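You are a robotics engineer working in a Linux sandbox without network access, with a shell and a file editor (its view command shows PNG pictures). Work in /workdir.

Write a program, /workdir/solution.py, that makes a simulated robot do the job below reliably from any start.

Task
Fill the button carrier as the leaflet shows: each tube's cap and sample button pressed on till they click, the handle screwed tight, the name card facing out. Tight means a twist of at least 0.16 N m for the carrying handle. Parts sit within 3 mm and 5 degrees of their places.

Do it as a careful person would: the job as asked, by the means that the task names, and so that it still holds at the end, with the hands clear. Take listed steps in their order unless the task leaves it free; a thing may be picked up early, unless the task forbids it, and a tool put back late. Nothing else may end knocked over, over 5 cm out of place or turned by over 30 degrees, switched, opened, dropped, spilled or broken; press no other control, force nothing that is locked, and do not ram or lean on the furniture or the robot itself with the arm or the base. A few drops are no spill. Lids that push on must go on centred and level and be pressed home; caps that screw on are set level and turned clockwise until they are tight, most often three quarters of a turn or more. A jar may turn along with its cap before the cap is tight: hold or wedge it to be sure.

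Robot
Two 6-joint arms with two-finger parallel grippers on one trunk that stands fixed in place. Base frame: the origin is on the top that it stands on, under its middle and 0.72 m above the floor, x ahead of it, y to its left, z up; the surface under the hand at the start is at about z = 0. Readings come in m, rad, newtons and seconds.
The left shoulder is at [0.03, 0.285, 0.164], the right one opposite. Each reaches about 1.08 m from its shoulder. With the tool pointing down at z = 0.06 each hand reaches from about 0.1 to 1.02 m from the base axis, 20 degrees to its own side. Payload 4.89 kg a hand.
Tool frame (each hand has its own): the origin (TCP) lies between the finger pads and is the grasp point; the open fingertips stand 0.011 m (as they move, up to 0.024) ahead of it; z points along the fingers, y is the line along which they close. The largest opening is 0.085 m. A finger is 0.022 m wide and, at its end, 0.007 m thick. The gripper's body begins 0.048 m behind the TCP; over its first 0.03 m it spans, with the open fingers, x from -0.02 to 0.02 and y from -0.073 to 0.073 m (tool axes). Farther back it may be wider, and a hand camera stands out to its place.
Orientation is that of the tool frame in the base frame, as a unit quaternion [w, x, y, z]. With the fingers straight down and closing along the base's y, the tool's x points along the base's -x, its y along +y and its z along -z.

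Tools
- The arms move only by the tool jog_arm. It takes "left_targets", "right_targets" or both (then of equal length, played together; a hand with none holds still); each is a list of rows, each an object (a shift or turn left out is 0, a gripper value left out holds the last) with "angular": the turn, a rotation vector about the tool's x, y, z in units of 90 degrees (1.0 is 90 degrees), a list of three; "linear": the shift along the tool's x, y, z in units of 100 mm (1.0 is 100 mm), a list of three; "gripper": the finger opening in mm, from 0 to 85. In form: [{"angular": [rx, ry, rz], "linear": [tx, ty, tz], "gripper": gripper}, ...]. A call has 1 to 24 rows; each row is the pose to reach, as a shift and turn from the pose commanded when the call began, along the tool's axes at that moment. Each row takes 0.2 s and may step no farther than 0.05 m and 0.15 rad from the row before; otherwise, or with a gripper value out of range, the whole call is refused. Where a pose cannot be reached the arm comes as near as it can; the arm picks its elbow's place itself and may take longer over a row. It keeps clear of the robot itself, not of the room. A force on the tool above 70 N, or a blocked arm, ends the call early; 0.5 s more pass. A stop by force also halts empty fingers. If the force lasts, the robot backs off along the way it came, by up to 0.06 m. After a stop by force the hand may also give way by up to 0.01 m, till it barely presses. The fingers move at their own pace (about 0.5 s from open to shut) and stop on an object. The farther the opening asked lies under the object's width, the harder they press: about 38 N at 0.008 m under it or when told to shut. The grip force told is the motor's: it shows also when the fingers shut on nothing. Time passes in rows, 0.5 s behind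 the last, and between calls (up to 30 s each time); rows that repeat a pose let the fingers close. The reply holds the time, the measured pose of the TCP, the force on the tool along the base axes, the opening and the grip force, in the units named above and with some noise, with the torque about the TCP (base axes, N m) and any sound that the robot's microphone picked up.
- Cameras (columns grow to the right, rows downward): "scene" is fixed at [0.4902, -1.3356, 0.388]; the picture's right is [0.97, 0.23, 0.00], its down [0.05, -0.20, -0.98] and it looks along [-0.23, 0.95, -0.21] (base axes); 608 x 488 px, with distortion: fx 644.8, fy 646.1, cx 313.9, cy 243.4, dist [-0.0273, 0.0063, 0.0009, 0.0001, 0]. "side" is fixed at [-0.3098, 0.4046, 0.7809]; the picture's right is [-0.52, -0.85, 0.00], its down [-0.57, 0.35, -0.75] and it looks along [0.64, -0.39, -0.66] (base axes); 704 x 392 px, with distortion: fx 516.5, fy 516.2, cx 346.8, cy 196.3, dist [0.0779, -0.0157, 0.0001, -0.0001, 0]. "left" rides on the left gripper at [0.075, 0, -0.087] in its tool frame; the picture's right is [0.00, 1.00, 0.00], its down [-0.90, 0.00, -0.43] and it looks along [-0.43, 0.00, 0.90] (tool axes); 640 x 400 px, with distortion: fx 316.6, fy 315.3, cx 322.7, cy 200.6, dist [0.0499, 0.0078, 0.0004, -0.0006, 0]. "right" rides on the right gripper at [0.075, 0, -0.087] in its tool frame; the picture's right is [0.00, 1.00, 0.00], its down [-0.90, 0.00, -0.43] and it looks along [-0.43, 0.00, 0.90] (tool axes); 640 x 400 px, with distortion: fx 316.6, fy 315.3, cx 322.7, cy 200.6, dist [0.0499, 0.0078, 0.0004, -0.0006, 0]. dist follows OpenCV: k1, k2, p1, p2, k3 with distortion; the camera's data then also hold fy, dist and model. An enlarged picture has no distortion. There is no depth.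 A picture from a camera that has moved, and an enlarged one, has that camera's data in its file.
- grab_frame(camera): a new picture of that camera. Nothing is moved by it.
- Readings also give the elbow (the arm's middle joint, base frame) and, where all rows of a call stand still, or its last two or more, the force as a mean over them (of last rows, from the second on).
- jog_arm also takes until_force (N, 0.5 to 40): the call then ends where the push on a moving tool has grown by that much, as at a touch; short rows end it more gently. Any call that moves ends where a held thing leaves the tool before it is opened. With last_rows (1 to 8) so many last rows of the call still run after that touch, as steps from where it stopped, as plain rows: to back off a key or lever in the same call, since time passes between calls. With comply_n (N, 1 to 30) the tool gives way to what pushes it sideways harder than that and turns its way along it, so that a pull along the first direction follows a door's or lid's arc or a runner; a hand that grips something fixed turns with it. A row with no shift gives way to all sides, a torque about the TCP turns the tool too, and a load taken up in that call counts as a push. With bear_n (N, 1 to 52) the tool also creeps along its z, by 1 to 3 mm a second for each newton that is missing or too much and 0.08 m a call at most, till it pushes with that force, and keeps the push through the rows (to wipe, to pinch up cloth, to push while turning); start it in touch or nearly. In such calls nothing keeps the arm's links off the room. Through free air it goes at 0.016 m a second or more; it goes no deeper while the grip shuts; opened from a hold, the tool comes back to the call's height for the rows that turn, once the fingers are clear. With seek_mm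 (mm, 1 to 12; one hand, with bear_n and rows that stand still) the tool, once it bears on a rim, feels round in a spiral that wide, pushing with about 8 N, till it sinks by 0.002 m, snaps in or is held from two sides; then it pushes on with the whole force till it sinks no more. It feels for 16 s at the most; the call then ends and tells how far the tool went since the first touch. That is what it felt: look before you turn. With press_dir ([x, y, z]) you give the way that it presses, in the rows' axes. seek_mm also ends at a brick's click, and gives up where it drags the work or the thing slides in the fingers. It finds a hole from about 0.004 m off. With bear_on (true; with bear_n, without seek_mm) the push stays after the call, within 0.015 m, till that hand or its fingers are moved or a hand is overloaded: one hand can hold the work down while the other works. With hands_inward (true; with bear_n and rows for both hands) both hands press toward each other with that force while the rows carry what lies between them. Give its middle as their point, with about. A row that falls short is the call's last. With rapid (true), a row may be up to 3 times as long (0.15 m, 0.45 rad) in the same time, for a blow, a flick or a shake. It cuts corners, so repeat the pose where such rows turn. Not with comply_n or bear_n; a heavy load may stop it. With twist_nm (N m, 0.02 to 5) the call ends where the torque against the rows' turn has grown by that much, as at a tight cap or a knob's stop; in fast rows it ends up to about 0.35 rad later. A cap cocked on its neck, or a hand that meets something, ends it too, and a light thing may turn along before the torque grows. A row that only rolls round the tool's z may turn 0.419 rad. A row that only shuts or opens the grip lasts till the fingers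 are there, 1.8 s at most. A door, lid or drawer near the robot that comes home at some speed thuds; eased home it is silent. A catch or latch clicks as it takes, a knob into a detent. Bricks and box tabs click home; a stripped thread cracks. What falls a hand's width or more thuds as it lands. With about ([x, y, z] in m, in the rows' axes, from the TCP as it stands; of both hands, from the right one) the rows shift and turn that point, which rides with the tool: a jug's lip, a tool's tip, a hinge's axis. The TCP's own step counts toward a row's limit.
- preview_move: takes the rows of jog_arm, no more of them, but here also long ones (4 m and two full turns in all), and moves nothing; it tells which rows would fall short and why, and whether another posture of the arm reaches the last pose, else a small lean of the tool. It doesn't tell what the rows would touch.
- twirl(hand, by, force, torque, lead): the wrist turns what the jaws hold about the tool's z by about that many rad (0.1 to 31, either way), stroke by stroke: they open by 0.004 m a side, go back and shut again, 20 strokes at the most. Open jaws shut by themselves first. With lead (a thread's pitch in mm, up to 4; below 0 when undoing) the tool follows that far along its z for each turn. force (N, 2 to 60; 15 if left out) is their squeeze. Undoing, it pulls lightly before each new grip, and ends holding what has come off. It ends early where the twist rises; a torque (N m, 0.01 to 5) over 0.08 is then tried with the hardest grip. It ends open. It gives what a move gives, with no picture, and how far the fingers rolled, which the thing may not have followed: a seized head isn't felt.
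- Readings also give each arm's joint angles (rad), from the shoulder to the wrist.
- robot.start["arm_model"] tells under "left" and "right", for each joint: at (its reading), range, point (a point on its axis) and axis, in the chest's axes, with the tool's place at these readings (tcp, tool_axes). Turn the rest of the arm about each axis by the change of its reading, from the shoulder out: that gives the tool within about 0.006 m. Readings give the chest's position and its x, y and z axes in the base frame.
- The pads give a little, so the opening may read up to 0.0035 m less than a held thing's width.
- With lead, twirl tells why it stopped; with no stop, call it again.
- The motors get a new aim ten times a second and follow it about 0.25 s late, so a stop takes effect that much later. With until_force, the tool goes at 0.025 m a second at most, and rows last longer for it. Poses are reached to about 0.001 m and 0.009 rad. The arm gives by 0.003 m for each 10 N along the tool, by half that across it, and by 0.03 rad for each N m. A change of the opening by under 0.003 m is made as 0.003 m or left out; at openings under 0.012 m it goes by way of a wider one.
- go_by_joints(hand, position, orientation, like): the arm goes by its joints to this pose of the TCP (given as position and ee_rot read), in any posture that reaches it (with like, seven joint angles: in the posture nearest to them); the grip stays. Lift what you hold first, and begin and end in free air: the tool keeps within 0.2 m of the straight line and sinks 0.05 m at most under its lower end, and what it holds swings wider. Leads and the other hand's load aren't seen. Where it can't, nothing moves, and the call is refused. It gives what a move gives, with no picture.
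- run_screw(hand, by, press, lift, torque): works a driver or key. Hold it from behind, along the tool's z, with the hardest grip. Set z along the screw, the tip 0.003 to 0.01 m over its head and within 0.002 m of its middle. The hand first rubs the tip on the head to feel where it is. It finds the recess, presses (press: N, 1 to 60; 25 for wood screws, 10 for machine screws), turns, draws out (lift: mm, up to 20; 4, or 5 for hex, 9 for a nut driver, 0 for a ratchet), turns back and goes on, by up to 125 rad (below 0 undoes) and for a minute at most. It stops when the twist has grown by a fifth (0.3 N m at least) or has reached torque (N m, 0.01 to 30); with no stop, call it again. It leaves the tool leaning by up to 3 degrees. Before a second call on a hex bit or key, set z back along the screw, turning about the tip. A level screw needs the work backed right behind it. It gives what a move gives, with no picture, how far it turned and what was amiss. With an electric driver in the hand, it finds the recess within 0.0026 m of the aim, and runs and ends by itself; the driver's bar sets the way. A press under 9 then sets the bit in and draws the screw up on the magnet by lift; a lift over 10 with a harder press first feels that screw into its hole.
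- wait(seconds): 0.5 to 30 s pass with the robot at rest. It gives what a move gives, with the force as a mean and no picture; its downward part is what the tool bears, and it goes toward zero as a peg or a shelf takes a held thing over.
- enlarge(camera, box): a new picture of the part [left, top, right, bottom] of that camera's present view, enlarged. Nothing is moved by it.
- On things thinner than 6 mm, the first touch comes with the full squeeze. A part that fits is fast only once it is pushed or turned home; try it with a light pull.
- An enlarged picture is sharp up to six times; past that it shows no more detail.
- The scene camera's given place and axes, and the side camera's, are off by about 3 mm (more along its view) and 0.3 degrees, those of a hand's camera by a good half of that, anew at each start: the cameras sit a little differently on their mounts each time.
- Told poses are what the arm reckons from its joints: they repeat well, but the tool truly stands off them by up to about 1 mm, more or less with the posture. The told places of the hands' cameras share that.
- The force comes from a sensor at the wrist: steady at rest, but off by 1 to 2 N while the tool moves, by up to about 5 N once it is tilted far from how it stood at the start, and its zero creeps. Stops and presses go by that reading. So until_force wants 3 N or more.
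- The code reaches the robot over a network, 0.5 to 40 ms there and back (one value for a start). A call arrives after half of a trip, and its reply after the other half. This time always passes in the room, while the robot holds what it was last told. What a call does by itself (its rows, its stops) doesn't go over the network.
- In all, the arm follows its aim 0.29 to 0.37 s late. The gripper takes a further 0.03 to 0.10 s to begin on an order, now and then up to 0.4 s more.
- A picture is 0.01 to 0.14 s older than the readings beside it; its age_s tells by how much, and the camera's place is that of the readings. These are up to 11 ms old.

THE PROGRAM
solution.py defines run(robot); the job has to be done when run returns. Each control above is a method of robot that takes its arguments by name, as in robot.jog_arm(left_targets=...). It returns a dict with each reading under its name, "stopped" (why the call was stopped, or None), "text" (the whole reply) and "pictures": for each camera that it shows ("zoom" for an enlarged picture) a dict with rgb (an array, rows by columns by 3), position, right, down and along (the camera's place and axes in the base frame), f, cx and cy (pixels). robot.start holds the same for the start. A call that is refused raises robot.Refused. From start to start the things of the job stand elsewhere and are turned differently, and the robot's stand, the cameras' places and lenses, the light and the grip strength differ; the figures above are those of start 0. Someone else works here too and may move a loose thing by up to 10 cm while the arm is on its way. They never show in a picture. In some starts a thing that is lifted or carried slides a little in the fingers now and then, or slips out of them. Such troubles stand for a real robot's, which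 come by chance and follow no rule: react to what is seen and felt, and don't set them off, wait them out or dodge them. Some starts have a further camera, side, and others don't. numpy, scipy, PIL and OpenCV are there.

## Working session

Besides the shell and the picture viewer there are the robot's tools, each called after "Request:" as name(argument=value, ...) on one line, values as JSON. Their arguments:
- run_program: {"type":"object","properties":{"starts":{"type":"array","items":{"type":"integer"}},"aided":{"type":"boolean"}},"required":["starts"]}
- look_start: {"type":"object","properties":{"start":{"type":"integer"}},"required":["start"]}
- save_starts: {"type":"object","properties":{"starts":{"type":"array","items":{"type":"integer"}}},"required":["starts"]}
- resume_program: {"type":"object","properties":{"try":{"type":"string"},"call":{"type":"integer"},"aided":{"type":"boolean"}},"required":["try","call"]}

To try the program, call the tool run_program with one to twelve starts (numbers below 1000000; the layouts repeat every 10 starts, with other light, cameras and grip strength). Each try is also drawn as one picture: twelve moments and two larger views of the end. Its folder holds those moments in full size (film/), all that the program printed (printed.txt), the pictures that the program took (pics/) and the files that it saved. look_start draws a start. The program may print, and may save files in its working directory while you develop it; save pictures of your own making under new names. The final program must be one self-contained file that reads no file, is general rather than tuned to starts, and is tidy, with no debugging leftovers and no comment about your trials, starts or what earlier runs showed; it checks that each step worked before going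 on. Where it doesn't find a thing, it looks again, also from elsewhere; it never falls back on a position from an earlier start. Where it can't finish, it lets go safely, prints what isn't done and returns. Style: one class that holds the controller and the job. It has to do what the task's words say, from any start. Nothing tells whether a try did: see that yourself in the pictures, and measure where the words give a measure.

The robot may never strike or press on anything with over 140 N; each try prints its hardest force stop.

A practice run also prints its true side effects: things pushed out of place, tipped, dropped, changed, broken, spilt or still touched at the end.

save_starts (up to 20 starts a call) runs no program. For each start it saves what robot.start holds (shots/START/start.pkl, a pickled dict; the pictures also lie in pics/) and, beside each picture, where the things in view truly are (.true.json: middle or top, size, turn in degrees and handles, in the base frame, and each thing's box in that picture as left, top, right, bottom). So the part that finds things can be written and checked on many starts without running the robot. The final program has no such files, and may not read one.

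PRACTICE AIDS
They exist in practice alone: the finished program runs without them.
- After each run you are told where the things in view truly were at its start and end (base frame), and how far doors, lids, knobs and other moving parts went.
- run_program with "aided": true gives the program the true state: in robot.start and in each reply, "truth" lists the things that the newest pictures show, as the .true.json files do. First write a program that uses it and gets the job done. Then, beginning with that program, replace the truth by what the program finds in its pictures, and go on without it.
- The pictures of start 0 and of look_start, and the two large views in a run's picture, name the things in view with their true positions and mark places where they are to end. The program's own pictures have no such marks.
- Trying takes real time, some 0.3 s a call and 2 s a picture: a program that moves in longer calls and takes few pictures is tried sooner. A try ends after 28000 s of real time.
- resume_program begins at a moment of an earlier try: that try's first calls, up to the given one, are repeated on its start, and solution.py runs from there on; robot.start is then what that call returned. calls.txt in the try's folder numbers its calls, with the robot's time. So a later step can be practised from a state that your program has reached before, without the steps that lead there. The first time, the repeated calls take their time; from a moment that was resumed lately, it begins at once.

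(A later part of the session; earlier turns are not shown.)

View /workdir/v/scene0.png

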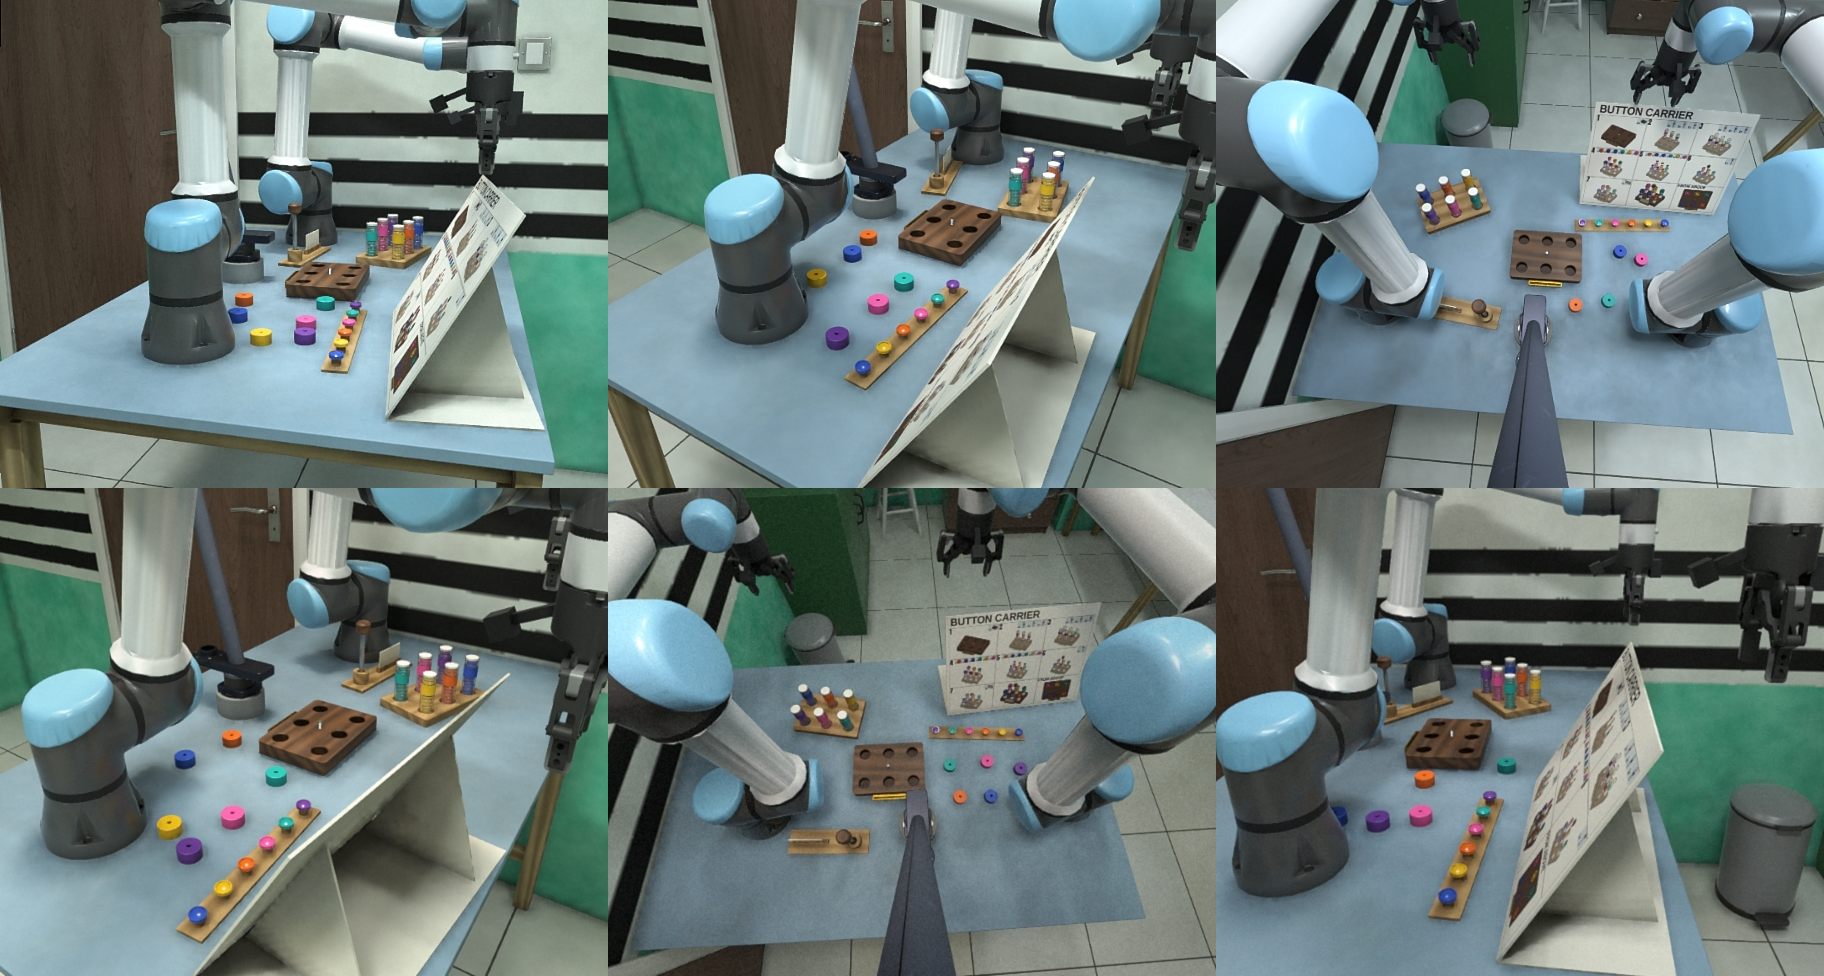

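View /workdir/v/side0.png

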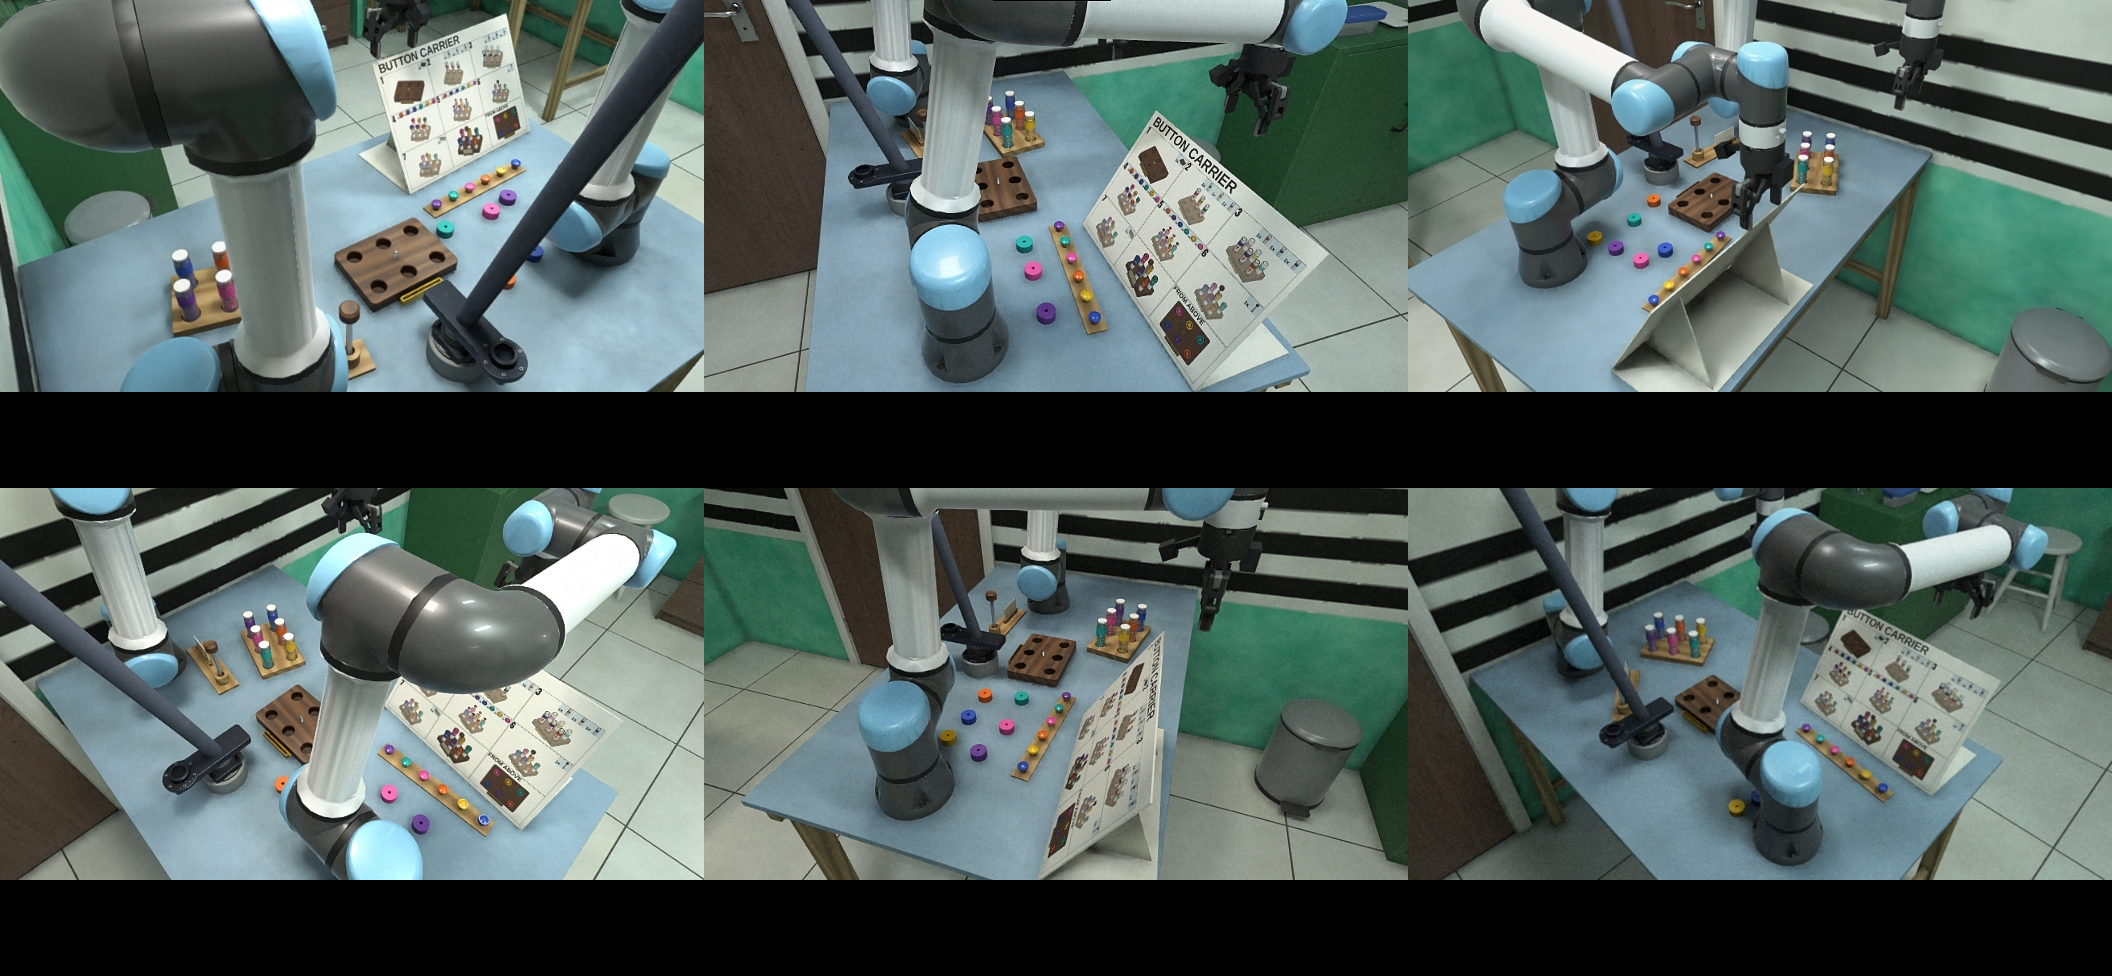

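View /workdir/v/scene1.png

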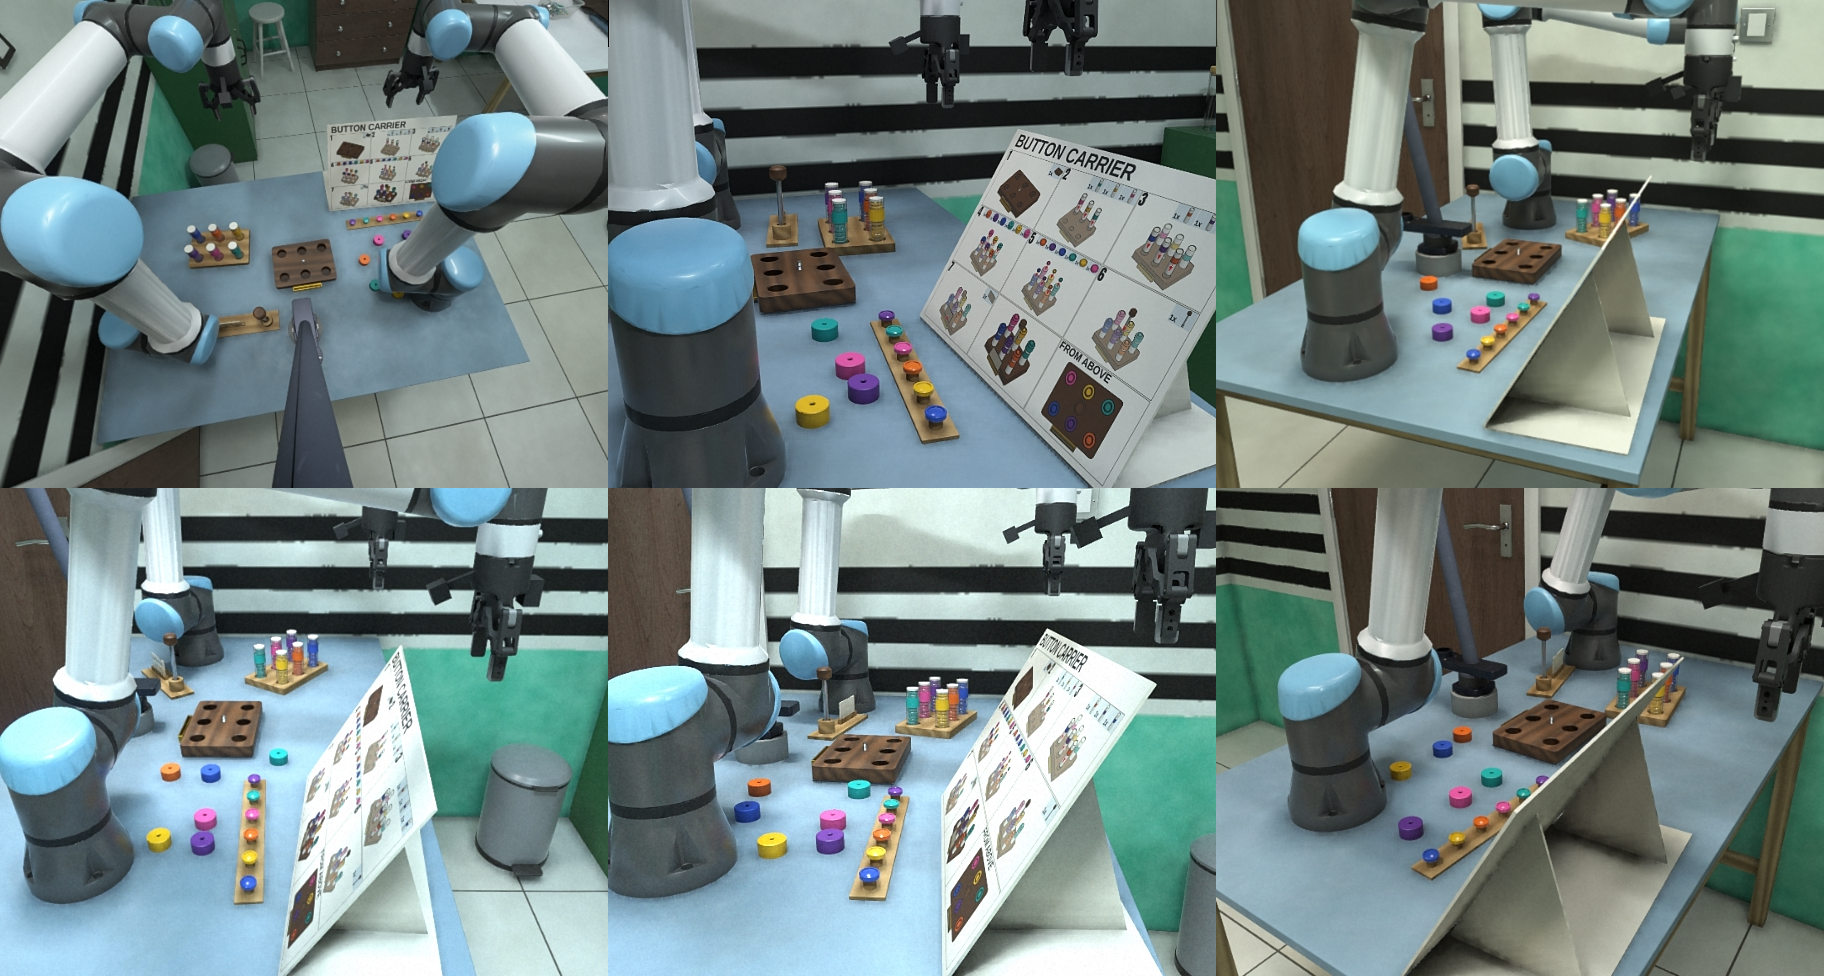

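```bash
cd /workdir; python3 -c "
import json,glob,pickle
import numpy as np
T={}
for s in range(20):
    try: d=json.load(open(f'shots/{s}/pics/000_scene.true.json'))
    except: continue
    st=pickle.load(open(f'shots/{s}/start.pkl','rb'))
    print(s,st['left_position'],st['right_position'],st['chest position'],st['arm_model']['left']['point'][0],st['arm_model']['right']['point'][0], [round(st['pictures'][c]['f']) for c in st['pictures']], st['pictures']['scene']['position'])
    for t in d['things']:
        T.setdefault(t['name'],[]).append((s,t['centre'],t['yaw'],t['size'],t['foot_top_z']))
for n,v in T.items():
    print(n, v[0][3], v[0][4], set(tuple(x[3]) for x in v))
    print('   ',' '.join(f'{s}:({c[0]*1000:.0f},{c[1]*1000:.0f},{y:.0f})' for s,c,y,_,_ in v if s<12))
"
```

```text
0 [0.5325, 0.1758, 0.2583] [0.5163, -0.2203, 0.2878] [-0.0001, -0.0, 0.1639] [0.06, 0.42, 0.0] [0.06, -0.42, 0.0] [645, 317, 317, 516] [ 0.4902 -1.3356  0.388 ]
1 [0.5483, 0.1185, 0.2696] [0.6535, -0.282, 0.2693] [-0.0, 0.0001, 0.1641] [0.06, 0.42, 0.0] [0.06, -0.42, 0.0] [562, 317, 317, 453] [ 0.669  -0.9361  0.5788]
2 [0.6007, 0.2434, 0.3228] [0.5446, -0.2678, 0.2839] [-0.0001, 0.0, 0.1639] [0.06, 0.42, 0.0] [0.06, -0.42, 0.0] [305, 317, 317, 516] [-0.1021  0.004   0.8398]
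3 [0.5466, 0.1265, 0.3277] [0.6534, -0.2818, 0.2719] [-0.0001, -0.0001, 0.1641] [0.06, 0.42, 0.0] [0.06, -0.42, 0.0] [567, 317, 317, 408] [ 0.7007 -0.8103  0.5458]
4 [0.5905, 0.3562, 0.2759] [0.541, -0.1478, 0.3444] [-0.0, -0.0, 0.1641] [0.06, 0.42, 0.0] [0.06, -0.42, 0.0] [300, 317, 317, 424] [-0.1005 -0.0033  0.8411]
5 [0.584, 0.1495, 0.2497] [0.6634, -0.4006, 0.296] [-0.0, 0.0, 0.1639] [0.06, 0.42, 0.0] [0.06, -0.42, 0.0] [522, 317, 317, 516] [ 0.4251 -1.0059  0.453 ]
6 [0.5517, 0.1011, 0.3412] [0.5605, -0.3928, 0.3124] [-0.0001, -0.0001, 0.164] [0.06, 0.42, 0.0] [0.06, -0.42, 0.0] [263, 317, 317, 516] [-0.1005 -0.0095  0.8416]
7 [0.515, 0.2222, 0.2727] [0.5238, -0.2004, 0.3557] [0.0001, 0.0, 0.1639] [0.06, 0.42, 0.0] [0.06, -0.42, 0.0] [645, 317, 317, 516] [ 0.0989 -0.9666  0.3945]
8 [0.5305, 0.3483, 0.2706] [0.5519, -0.102, 0.3146] [0.0001, 0.0001, 0.1642] [0.06, 0.42, 0.0] [0.06, -0.42, 0.0] [645, 317, 317, 494] [ 0.6451 -1.1885  0.4941]
9 [0.5354, 0.168, 0.2842] [0.6534, -0.2825, 0.271] [-0.0, 0.0, 0.164] [0.06, 0.42, 0.0] [0.06, -0.42, 0.0] [517, 317, 317, 435] [ 0.4096 -0.9833  0.5491]
10 [0.5442, 0.136, 0.3126] [0.6128, -0.3434, 0.2844] [0.0001, -0.0001, 0.164] [0.06, 0.42, 0.0] [0.06, -0.42, 0.0] [565, 317, 317, 516] [ 0.4351 -0.9898  0.3387]
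11 [0.6539, 0.1573, 0.2475] [0.6531, -0.2815, 0.2713] [-0.0, -0.0001, 0.1641] [0.06, 0.42, 0.0] [0.06, -0.42, 0.0] [602, 317, 317, 516] [ 0.7619 -0.9197  0.5101]
12 [0.5963, 0.261, 0.2628] [0.5247, -0.1976, 0.311] [-0.0, -0.0, 0.164] [0.06, 0.42, 0.0] [0.06, -0.42, 0.0] [571, 317, 317, 412] [ 0.684  -0.8311  0.4352]
13 [0.5481, 0.1218, 0.303] [0.6536, -0.2818, 0.2718] [0.0, -0.0001, 0.1642] [0.06, 0.42, 0.0] [0.06, -0.42, 0.0] [543, 317, 317, 516] [ 0.4341 -0.9293  0.4551]
14 [0.6033, 0.3984, 0.3311] [0.5507, -0.1077, 0.3229] [0.0001, -0.0001, 0.164] [0.06, 0.42, 0.0] [0.06, -0.42, 0.0] [283, 317, 317, 502] [-0.108  -0.0035  0.8355]
15 [0.5898, 0.1318, 0.2626] [0.5171, -0.3968, 0.304] [-0.0001, 0.0, 0.164] [0.06, 0.42, 0.0] [0.06, -0.42, 0.0] [645, 317, 317, 416] [ 0.6777 -1.272   0.5059]
17 [0.5393, 0.1544, 0.3194] [0.6312, -0.2545, 0.3303] [-0.0001, 0.0, 0.1639] [0.06, 0.42, 0.0] [0.06, -0.42, 0.0] [529, 317, 317, 404] [ 0.1092 -0.8942  0.5538]
18 [0.5437, 0.4104, 0.3163] [0.6229, -0.1303, 0.2563] [-0.0001, -0.0001, 0.1641] [0.06, 0.42, 0.0] [0.06, -0.42, 0.0] [625, 317, 317, 476] [ 0.3571 -0.9349  0.3359]
19 [0.547, 0.1231, 0.2976] [0.6535, -0.282, 0.272] [-0.0, -0.0, 0.164] [0.06, 0.42, 0.0] [0.06, -0.42, 0.0] [550, 317, 317, 516] [ 0.604  -0.9484  0.5252]
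pink button tube [0.029, 0.029, 0.095] [0.005, 0.1] {(0.029, 0.029, 0.095)}
    0:(281,287,-105) 1:(266,218,-81) 2:(331,257,-64) 3:(294,259,-108) 4:(310,264,-101) 5:(276,249,-58) 6:(280,255,-95) 7:(313,254,-95) 8:(257,398,-111) 9:(298,303,-124) 10:(281,287,-105) 11:(266,218,-81)
yellow button tube [0.029, 0.029, 0.095] [0.005, 0.1] {(0.029, 0.029, 0.095)}
    0:(330,203,-105) 1:(346,162,-81) 2:(424,227,-64) 3:(339,172,-108) 4:(366,184,-101) 5:(371,229,-58) 6:(345,181,-95) 7:(377,181,-95) 8:(299,309,-111) 9:(318,207,-124) 10:(330,203,-105) 11:(346,162,-81)
teal button tube [0.029, 0.029, 0.095] [0.005, 0.1] {(0.029, 0.029, 0.095)}
    0:(263,221,-105) 1:(277,150,-81) 2:(361,196,-64) 3:(273,194,-108) 4:(297,197,-101) 5:(312,191,-58) 6:(275,187,-95) 7:(308,187,-95) 8:(233,334,-111) 9:(260,246,-124) 10:(263,221,-105) 11:(277,150,-81)
blue button tube [0.029, 0.029, 0.095] [0.005, 0.1] {(0.029, 0.029, 0.095)}
    0:(366,334,-105) 1:(324,296,-81) 2:(363,349,-64) 3:(381,302,-108) 4:(392,317,-101) 5:(299,344,-58) 6:(355,317,-95) 7:(388,317,-95) 8:(346,437,-111) 9:(394,321,-124) 10:(366,334,-105) 11:(324,296,-81)
purple button tube [0.029, 0.029, 0.095] [0.005, 0.1] {(0.029, 0.029, 0.095)}
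    0:(299,353,-105) 1:(255,285,-81) 2:(301,318,-64) 3:(315,323,-108) 4:(323,331,-101) 5:(240,307,-58) 6:(286,323,-95) 7:(318,322,-95) 8:(281,461,-111) 9:(336,359,-124) 10:(299,353,-105) 11:(255,285,-81)
orange button tube [0.029, 0.029, 0.095] [0.005, 0.1] {(0.029, 0.029, 0.095)}
    0:(348,269,-105) 1:(335,229,-81) 2:(393,288,-64) 3:(360,237,-108) 4:(379,251,-101) 5:(335,286,-58) 6:(350,249,-95) 7:(383,249,-95) 8:(322,373,-111) 9:(356,264,-124) 10:(348,269,-105) 11:(335,229,-81)
name card [0.084, 0.002, 0.05] [0.008, 0.058] {(0.084, 0.002, 0.05)}
    0:(99,274,-98) 1:(40,277,-75) 2:(44,242,-97) 3:(168,355,-97) 4:(-26,281,-93) 5:(97,234,-128) 6:(49,228,-92) 7:(222,389,-97) 8:(-52,285,-63) 9:(-11,275,-54) 10:(99,274,-98) 11:(40,277,-75)
pink cap [0.037, 0.037, 0.019] [0.0, 0.019] {(0.037, 0.037, 0.019)}
    0:(224,-290,165) 1:(216,-307,176) 2:(221,-299,-175) 3:(228,-300,153) 4:(167,-208,-175) 5:(213,-302,178) 6:(255,-298,-180) 7:(230,-274,-178) 8:(194,-211,171) 9:(227,-322,-179) 10:(224,-290,165) 11:(216,-307,176)
pink sample button [0.023, 0.023, 0.013] [0.011, 0.024] {(0.023, 0.023, 0.013)}
    0:(302,-297,-177) 1:(300,-306,176) 2:(330,-227,-176) 3:(314,-329,-177) 4:(263,-166,175) 5:(309,-350,175) 6:(335,-321,179) 7:(298,-269,177) 8:(262,-222,177) 9:(304,-321,-176) 10:(302,-297,-177) 11:(300,-306,176)
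yellow cap [0.037, 0.037, 0.019] [0.0, 0.019] {(0.037, 0.037, 0.019)}
    0:(168,-373,-160) 1:(75,-297,-160) 2:(70,-309,158) 3:(164,-369,153) 4:(55,-281,166) 5:(23,-301,-175) 6:(64,-309,152) 7:(171,-359,161) 8:(15,-306,162) 9:(164,-373,145) 10:(168,-373,-160) 11:(75,-297,-160)
yellow sample button [0.023, 0.023, 0.013] [0.011, 0.024] {(0.023, 0.023, 0.013)}
    0:(307,-396,-177) 1:(293,-406,176) 2:(337,-326,-176) 3:(320,-428,-177) 4:(255,-266,175) 5:(300,-450,175) 6:(333,-421,179) 7:(292,-369,177) 8:(258,-322,177) 9:(312,-421,-176) 10:(307,-396,-177) 11:(293,-406,176)
teal cap [0.037, 0.037, 0.019] [0.0, 0.019] {(0.037, 0.037, 0.019)}
    0:(232,-169,-173) 1:(219,-229,-179) 2:(94,-201,-143) 3:(218,-175,-177) 4:(162,-99,170) 5:(332,-115,162) 6:(100,-244,-177) 7:(217,-165,-175) 8:(192,-134,-174) 9:(333,-132,-150) 10:(232,-169,-173) 11:(219,-229,-179)
teal sample button [0.023, 0.023, 0.013] [0.011, 0.024] {(0.023, 0.023, 0.013)}
    0:(299,-247,-177) 1:(303,-256,176) 2:(326,-177,-176) 3:(311,-279,-177) 4:(267,-116,175) 5:(313,-300,175) 6:(335,-271,179) 7:(301,-219,177) 8:(264,-172,177) 9:(300,-272,-176) 10:(299,-247,-177) 11:(303,-256,176)
blue cap [0.037, 0.037, 0.019] [0.0, 0.019] {(0.037, 0.037, 0.019)}
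    0:(92,-276,170) 1:(80,-195,154) 2:(241,-239,-167) 3:(50,-219,-177) 4:(67,-205,-179) 5:(79,-315,175) 6:(198,-302,176) 7:(74,-250,-179) 8:(111,-199,-150) 9:(211,-189,-173) 10:(92,-276,170) 11:(80,-195,154)
blue sample button [0.023, 0.023, 0.013] [0.011, 0.024] {(0.023, 0.023, 0.013)}
    0:(310,-446,-177) 1:(290,-456,176) 2:(340,-376,-176) 3:(322,-478,-177) 4:(251,-316,175) 5:(296,-500,175) 6:(332,-471,179) 7:(290,-419,177) 8:(255,-372,177) 9:(315,-471,-176) 10:(310,-446,-177) 11:(290,-456,176)
purple cap [0.037, 0.037, 0.019] [0.0, 0.019] {(0.037, 0.037, 0.019)}
    0:(238,-352,-180) 1:(210,-413,153) 2:(139,-303,176) 3:(225,-391,-177) 4:(141,-301,-158) 5:(149,-322,-179) 6:(257,-405,-160) 7:(233,-330,180) 8:(163,-299,170) 9:(234,-380,180) 10:(238,-352,-180) 11:(210,-413,153)
```

```bash
cd /workdir; cat > solution.py <<'EOF'
import numpy as np
from scipy.spatial.transform import Rotation as Rot
def run(robot):
    print([m for m in dir(robot) if not m.startswith('_')])
    r=robot.enlarge(camera='scene',box=[300,120,608,488]); print(r['text']); print({k:(v if k!='rgb' else v.shape) for k,v in r['pictures']['zoom'].items()})
    for b in ([380,130,560,260],[500,150,608,300],[340,200,500,320],[310,260,470,400],[420,320,560,480],[130,150,300,330],[170,280,380,450]):
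        robot.enlarge(camera='scene',box=b)
    r=robot.jog_arm(left_targets=[{"linear":[0.3,0,-0.2]}]); print(r['text']); print(r.keys(), r['pictures'].keys())
    r=robot.preview_move(left_targets=[{"linear":[3,0,0]},{"linear":[4,-4,0]},{"linear":[5,-4.5,1]}]); print(r)
    r=robot.wait(seconds=0.5); print(r)
EOF
```

```text
(no output)
```

Request:
run_program(starts=[7], aided=true)

```text
start 7: the program ran to its end; ended at 2 s after 11 calls; force stops 0; side effects: none; picture: runs/002_start7/film.png
truly, at the start (base frame, m): pink button tube middle [0.313, 0.254, 0.053], turned -95.0 degrees; yellow button tube middle [0.377, 0.181, 0.053], turned -95.0 degrees; teal button tube middle [0.308, 0.187, 0.053], turned -95.0 degrees; blue button tube middle [0.388, 0.317, 0.053], turned -95.0 degrees; purple button tube middle [0.318, 0.322, 0.053], turned -95.0 degrees; orange button tube middle [0.383, 0.249, 0.053], turned -95.0 degrees; name card middle [0.222, 0.389, 0.033], turned -97.0 degrees; pink cap middle [0.23, -0.274, 0.01], turned -178.0 degrees; pink sample button middle [0.298, -0.269, 0.018], turned 177.0 degrees; yellow cap middle [0.171, -0.359, 0.01], turned 161.0 degrees; yellow sample button middle [0.292, -0.369, 0.018], turned 177.0 degrees; teal cap middle [0.217, -0.165, 0.01], turned -175.0 degrees; teal sample button middle [0.301, -0.219, 0.018], turned 177.0 degrees; blue cap middle [0.074, -0.25, 0.01], turned -179.0 degrees; blue sample button middle [0.29, -0.419, 0.018], turned 177.0 degrees; purple cap middle [0.233, -0.33, 0.01], turned 180.0 degrees
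truly, at the end (base frame, m): pink button tube middle [0.313, 0.254, 0.053], turned -95.0 degrees; yellow button tube middle [0.377, 0.181, 0.053], turned -95.0 degrees; teal button tube middle [0.308, 0.187, 0.053], turned -95.0 degrees; blue button tube middle [0.388, 0.317, 0.053], turned -95.0 degrees; purple button tube middle [0.318, 0.322, 0.053], turned -95.0 degrees; orange button tube middle [0.383, 0.249, 0.053], turned -95.0 degrees; name card middle [0.222, 0.389, 0.033], turned -97.0 degrees; pink cap middle [0.23, -0.274, 0.01], turned -178.0 degrees; pink sample button middle [0.298, -0.269, 0.018], turned 177.0 degrees; yellow cap middle [0.171, -0.359, 0.01], turned 161.0 degrees; yellow sample button middle [0.292, -0.369, 0.018], turned 177.0 degrees; teal cap middle [0.217, -0.165, 0.01], turned -175.0 degrees; teal sample button middle [0.301, -0.219, 0.018], turned 177.0 degrees; blue cap middle [0.074, -0.25, 0.01], turned -179.0 degrees; blue sample button middle [0.29, -0.419, 0.018], turned 177.0 degrees; purple cap middle [0.233, -0.33, 0.01], turned 180.0 degrees
: [0.0622, -0.4119, 0.589], 'chest position': [0.0001, 0.0, 0.1639], 'chest axes': [[1.0, 0.0, 0.0], [0.0, 1.0, 0.0], [0.0, 0.0, 1.0]], 'truth': [{'name': 'pink button tube', 'centre': [0.313, 0.254, 0.053], 'size': [0.029, 0.029, 0.095], 'yaw': -95.0, 'tilt': 0, 'foot_top_z': [0.005, 0.1]}, {'name': 'yellow button tube', 'centre': [0.377, 0.181, 0.053], 'size': [0.029, 0.029, 0.095], 'yaw': -95.0, 'tilt': 0, 'foot_top_z': [0.005, 0.1]}, {'name': 'teal button tube', 'centre': [0.308, 0.187, 0.053], 'size': [0.029, 0.029, 0.095], 'yaw': -95.0, 'tilt': 0, 'foot_top_z': [0.005, 0.1]}, {'name': 'blue button tube', 'centre': [0.388, 0.317, 0.053], 'size': [0.029, 0.029, 0.095], 'yaw':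 -95.0, 'tilt': 0, 'foot_top_z': [0.005, 0.1]}, {'name': 'purple button tube', 'centre': [0.318, 0.322, 0.053], 'size': [0.029, 0.029, 0.095], 'yaw': -95.0, 'tilt': 0, 'foot_top_z': [0.005, 0.1]}, {'name': 'orange button tube', 'centre': [0.383, 0.249, 0.053], 'size': [0.029, 0.029, 0.095], 'yaw': -95.0, 'tilt': 0, 'foot_top_z': [0.005, 0.1]}, {'name': 'name card', 'centre': [0.222, 0.389, 0.033], 'size': [0.084, 0.002, 0.05], 'yaw': -97.0, 'tilt': 0, 'foot_top_z': [0.008, 0.058]}, {'name': 'pink cap', 'centre': [0.23, -0.274, 0.01], 'size': [0.037, 0.037, 0.019], 'yaw': -178.0, 'tilt': 0, 'foot_top_z': [0.0, 0.019]}, {'name': 'pink sample button', 'centre': [0.298, -0.269, 0.018], 'size': [0.023, 0.023, 0.013], 'yaw': 177.0, 'tilt': 0, 'foot_top_z': [0.011, 0.024]}, {'name': 'yellow cap', 'centre': [0.171, -0.359, 0.01], 'size': [0.037, 0.037, 0.019], 'yaw': 161.0, 'tilt': 0, 'foot_top_z': [0.0, 0.019]}, {'name': 'yellow sample button', 'centre': [0.292, -0.369, 0.018], 'size': [0.023, 0.023, 0.013], 'yaw': 177.0, 'tilt': 0, 'foot_top_z': [0.011, 0.024]}, {'name': 'teal cap', 'centre': [0.217, -0.165, 0.01], 'size': [0.037, 0.037, 0.019], 'yaw': -175.0, 'tilt': 0, 'foot_top_z': [0.0, 0.019]}, {'name': 'teal sample button', 'centre': [0.301, -0.219, 0.018], 'size': [0.023, 0.023, 0.013], 'yaw': 177.0, 'tilt': 0, 'foot_top_z': [0.011, 0.024]}, {'name': 'blue cap', 'centre': [0.074, -0.25, 0.01], 'size': [0.037, 0.037, 0.019], 'yaw': -179.0, 'tilt': 0, 'foot_top_z': [0.0, 0.019]}, {'name': 'blue sample button', 'centre': [0.29, -0.419, 0.018], 'size': [0.023, 0.023, 0.013], 'yaw': 177.0, 'tilt': 0, 'foot_top_z': [0.011, 0.024]}, {'name': 'purple cap', 'centre': [0.233, -0.33, 0.01], 'size': [0.037, 0.037, 0.019], 'yaw': 180.0, 'tilt': 0, 'foot_top_z': [0.0, 0.019]}], 'pictures':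 {}}
```

```bash
cd /workdir; ls runs/002_start7 runs/002_start7/pics; cut -c1-1500 runs/002_start7/printed.txt; cat runs/002_start7/calls.txt
```

```text
runs/002_start7:
calls.txt
film
film.png
pics
printed.txt
solution.py

runs/002_start7/pics:
000_left.json
000_left.png
000_right.json
000_right.png
000_scene.json
000_scene.png
000_side.json
000_side.png
001_zoom.json
001_zoom.png
002_zoom.json
002_zoom.png
003_zoom.json
003_zoom.png
004_zoom.json
004_zoom.png
005_zoom.json
005_zoom.png
006_zoom.json
006_zoom.png
007_zoom.json
007_zoom.png
008_zoom.json
008_zoom.png
['Refused', 'start']
1.31 times; it has an f, cx and cy of its own
{'position': array([ 0.0989, -0.9666,  0.3945]), 'right': array([ 0.9521, -0.3058,  0.    ]), 'down': array([-0.0938, -0.2921, -0.9518]), 'along': array([ 0.2911,  0.9062, -0.3068]), 'f': 847.4, 'cx': 191.5, 'cy': 163.0, 'age_s': 0.046, 'rgb': (486, 608, 3)}
time: 1.0
left_position: [0.4854, 0.222, 0.2925]
left_ee_rot: [0.002, 0.001, 1.0, 0.0]
left_ft_force: [0.5, -0.1, -0.3]
left_torque: [0.02, 0.08, 0.01]
left_grip_width: 0.0851
left_finger_force: 0.1
left_joint angles: [0.147, -0.093, 0.0, 1.799, 1.709, 1.571, 0.145]
left_elbow: [0.02, 0.4191, 0.587]
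right_position: [0.5238, -0.2005, 0.3557]
right_ee_rot: [-0.001, 0.002, 1.0, 0.001]
right_ft_force: [0.1, 0.0, 0.3]
right_torque: [-0.01, 0.01, 0.0]
right_grip_width: 0.0851
right_finger_force: 0.0
right_joint angles: [0.178, 0.009, 0.0, 1.539, 1.548, 1.569, 0.18]
right_elbow: [0.0622, -0.4119, 0.589]
left joints allow a turn about the tool's z of: [3.142, -2.793]
chest position: [0.0001, 0.0, 0.1639]
chest axes: [[1.0, 0.0, 0.0], [0.0, 1.0, 0.0], [0.0, 0.0, 1.0]]
dict_keys(['stopped', 'text', 'time', 'left_position', 'left_ee_rot', 'left_ft_force', 'left_torque', 'left_grip_width', 'left_finger_force', 'left_joint angles', 'left_elbow', 'right_position', 'right_ee_rot', 'right_ft_force', 'right_torque', 'right_grip_width', 'right_finger_force', 'right_joint angles', 'right_elbow', "left joints allow a turn about the tool's z of", 'chest position', 'chest axes', 'truth', 'pictures']) dict_keys([])
{'stopped': None, 'text': 'left hand would fall short: row 2, 3 (row 2: the arm would meet the other arm; short by 0.03 m and 0.0 rad; no clear posture reaches the last pose from here)', 'left hand would fall short': 'row 2, 3 (row 2: the arm would meet the other arm; short by 0.03 m and 0.0 rad; no clear posture reaches the last pose from here)', 'truth': [{'name': 'pink button tube', 'centre': [0.313, 0.254, 0.053], 'size': [0.029, 0.029, 0.095], 'yaw': -95.0, 'tilt': 0, 'foot_top_z': [0.005, 0.1]}, {'name': 'yellow button tube', 'centre': [0.377, 0.181, 0.053], 'size': [0.029, 0.029, 0.095], 'yaw': -95.0, 'tilt': 0, 'foot_top_z': [0.005, 0.1]}, {'name': 'teal button tube', 'centre': [0.308, 0.187, 0.053], 'size': [0.029, 0.029, 0.095], 'yaw': -95.0, 'tilt': 0, 'foot_top_z': [0.005, 0.1]}, {'name': 'blue button tube', 'centre': [0.388, 0.317, 0.053], 'size': [0.029, 0.029, 0.095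], 'yaw': -95.0, 'tilt': 0, 'foot_top_z': [0.005, 0.1]}, {'name': 'purple button tube', 'centre': [0.318, 0.322, 0.053], 'size': [0.029, 0.029, 0.095], 'yaw': -95.0, 'tilt': 0, 'foot_top_z': [0.005, 0.1]}, {'name': 'orange button tube', 'centre': [0.383, 0.249, 0.053], 'size': [0.029, 0.029, 0.095], 'yaw': -95.0, 'tilt': 0, 'foot_top_z': [0.005, 0.1]}, {'name': 'name card', 'centre': [0.222, 0.389, 0.033], 'size': [0.084, 0.002, 0.05], 'yaw': -97.0, 'tilt': 0, 'foot_top_z': [0.008, 0.058]}, {'name': 'pink cap', 'centre': [0.23, -0.274, 0.01], 'size': [0.037, 0.037, 0.019], 'yaw': -178.0, 'tilt': 0, '
{'stopped': None, 'text': 'time: 2.0\nleft_position: [0.4854, 0.2219, 0.2925]\nleft_ee_rot: [0.001, 0.001, 1.0, 0.0]\nleft_ft_force: [0.5, 0.1, -0.5]\nleft_mean force: [0.54, -0.01, -0.49]\nleft_torque: [-0.01, 0.07, 0.01]\nleft_grip_width: 0.0851\nleft_finger_force: 0.0\nleft_joint angles: [0.147, -0.093, 0.0, 1.798, 1.707, 1.571, 0.145]\nleft_elbow: [0.02, 0.4191, 0.587]\nright_position: [0.5238, -0.2004, 0.3557]\nright_ee_rot: [0.0, 0.002, 1.0, 0.001]\nright_ft_force: [0.1, -0.3, 0.1]\nright_mean force: [0.0, 0.0, 0.12]\nright_torque: [0.03, 0.01, -0.01]\nright_grip_width: 0.0851\nright_finger_force: 0.0\nright_joint angles: [0.178, 0.009, 0.0, 1.539, 1.548, 1.569, 0.18]\nright_elbow: [0.0622, -0.4119, 0.589]\nchest position: [0.0001, 0.0, 0.1639]\nchest axes: [[1.0, 0.0, 0.0], [0.0, 1.0, 0.0], [0.0, 0.0, 1.0]]', 'time': 2.0, 'left_position': [0.4854, 0.2219, 0.2925], 'left_ee_rot': [0.001, 0.001, 1.0, 0.0], 'left_ft_force': [0.5, 0.1, -0.5], 'left_mean force': [0.54, -0.01, -0.49], 'left_torque': [-0.01, 0.07, 0.01], 'left_grip_width': 0.0851, 'left_finger_force': 0.0, 'left_joint angles': [0.147, -0.093, 0.0, 1.798, 1.707, 1.571, 0.145], 'left_elbow': [0.02, 0.4191, 0.587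], 'right_position': [0.5238, -0.2004, 0.3557], 'right_ee_rot': [0.0, 0.002, 1.0, 0.001], 'right_ft_force': [0.1, -0.3, 0.1], 'right_mean force': [0.0, 0.0, 0.12], 'right_torque': [0.03, 0.01, -0.01], 'right_grip_width': 0.0851, 'right_finger_force': 0.0, 'right_joint angles': [0.178, 0.009, 0.0, 1.539, 
1 0.1 s enlarge
2 0.1 s enlarge
3 0.1 s enlarge
4 0.1 s enlarge
5 0.1 s enlarge
6 0.1 s enlarge
7 0.1 s enlarge
8 0.1 s enlarge
9 1.0 s jog_arm
10 1.0 s preview_move
11 2.0 s wait
```

```bash
cd /workdir; cat > mont.py <<'EOF'
import sys
from PIL import Image, ImageDraw
def mont(files,out,cols=3,scale=1.0):
    ims=[Image.open(f).convert('RGB') for f in files]
    ims=[im.resize((int(im.width*scale),int(im.height*scale)),Image.LANCZOS) if scale!=1 else im for im in ims]
    w=max(i.width for i in ims); h=max(i.height for i in ims)
    rows=(len(ims)+cols-1)//cols
    W=Image.new('RGB',(w*min(cols,len(ims)),h*rows))
    for k,(im,f) in enumerate(zip(ims,files)):
        d=ImageDraw.Draw(im); t=f.split('/')[-1]; d.rectangle([0,0,6*len(t)+4,11],fill=(0,0,0)); d.text((2,0),t,fill=(255,255,0))
        W.paste(im,((k%cols)*w,(k//cols)*h))
    W.save(out)
if __name__=='__main__':
    mont(sys.argv[4:],sys.argv[1],int(sys.argv[2]),float(sys.argv[3]))
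EOF
python3 mont.py v/m.png 3 1 runs/002_start7/pics/00[1-8]_zoom.png
```

```text
(no output)
```

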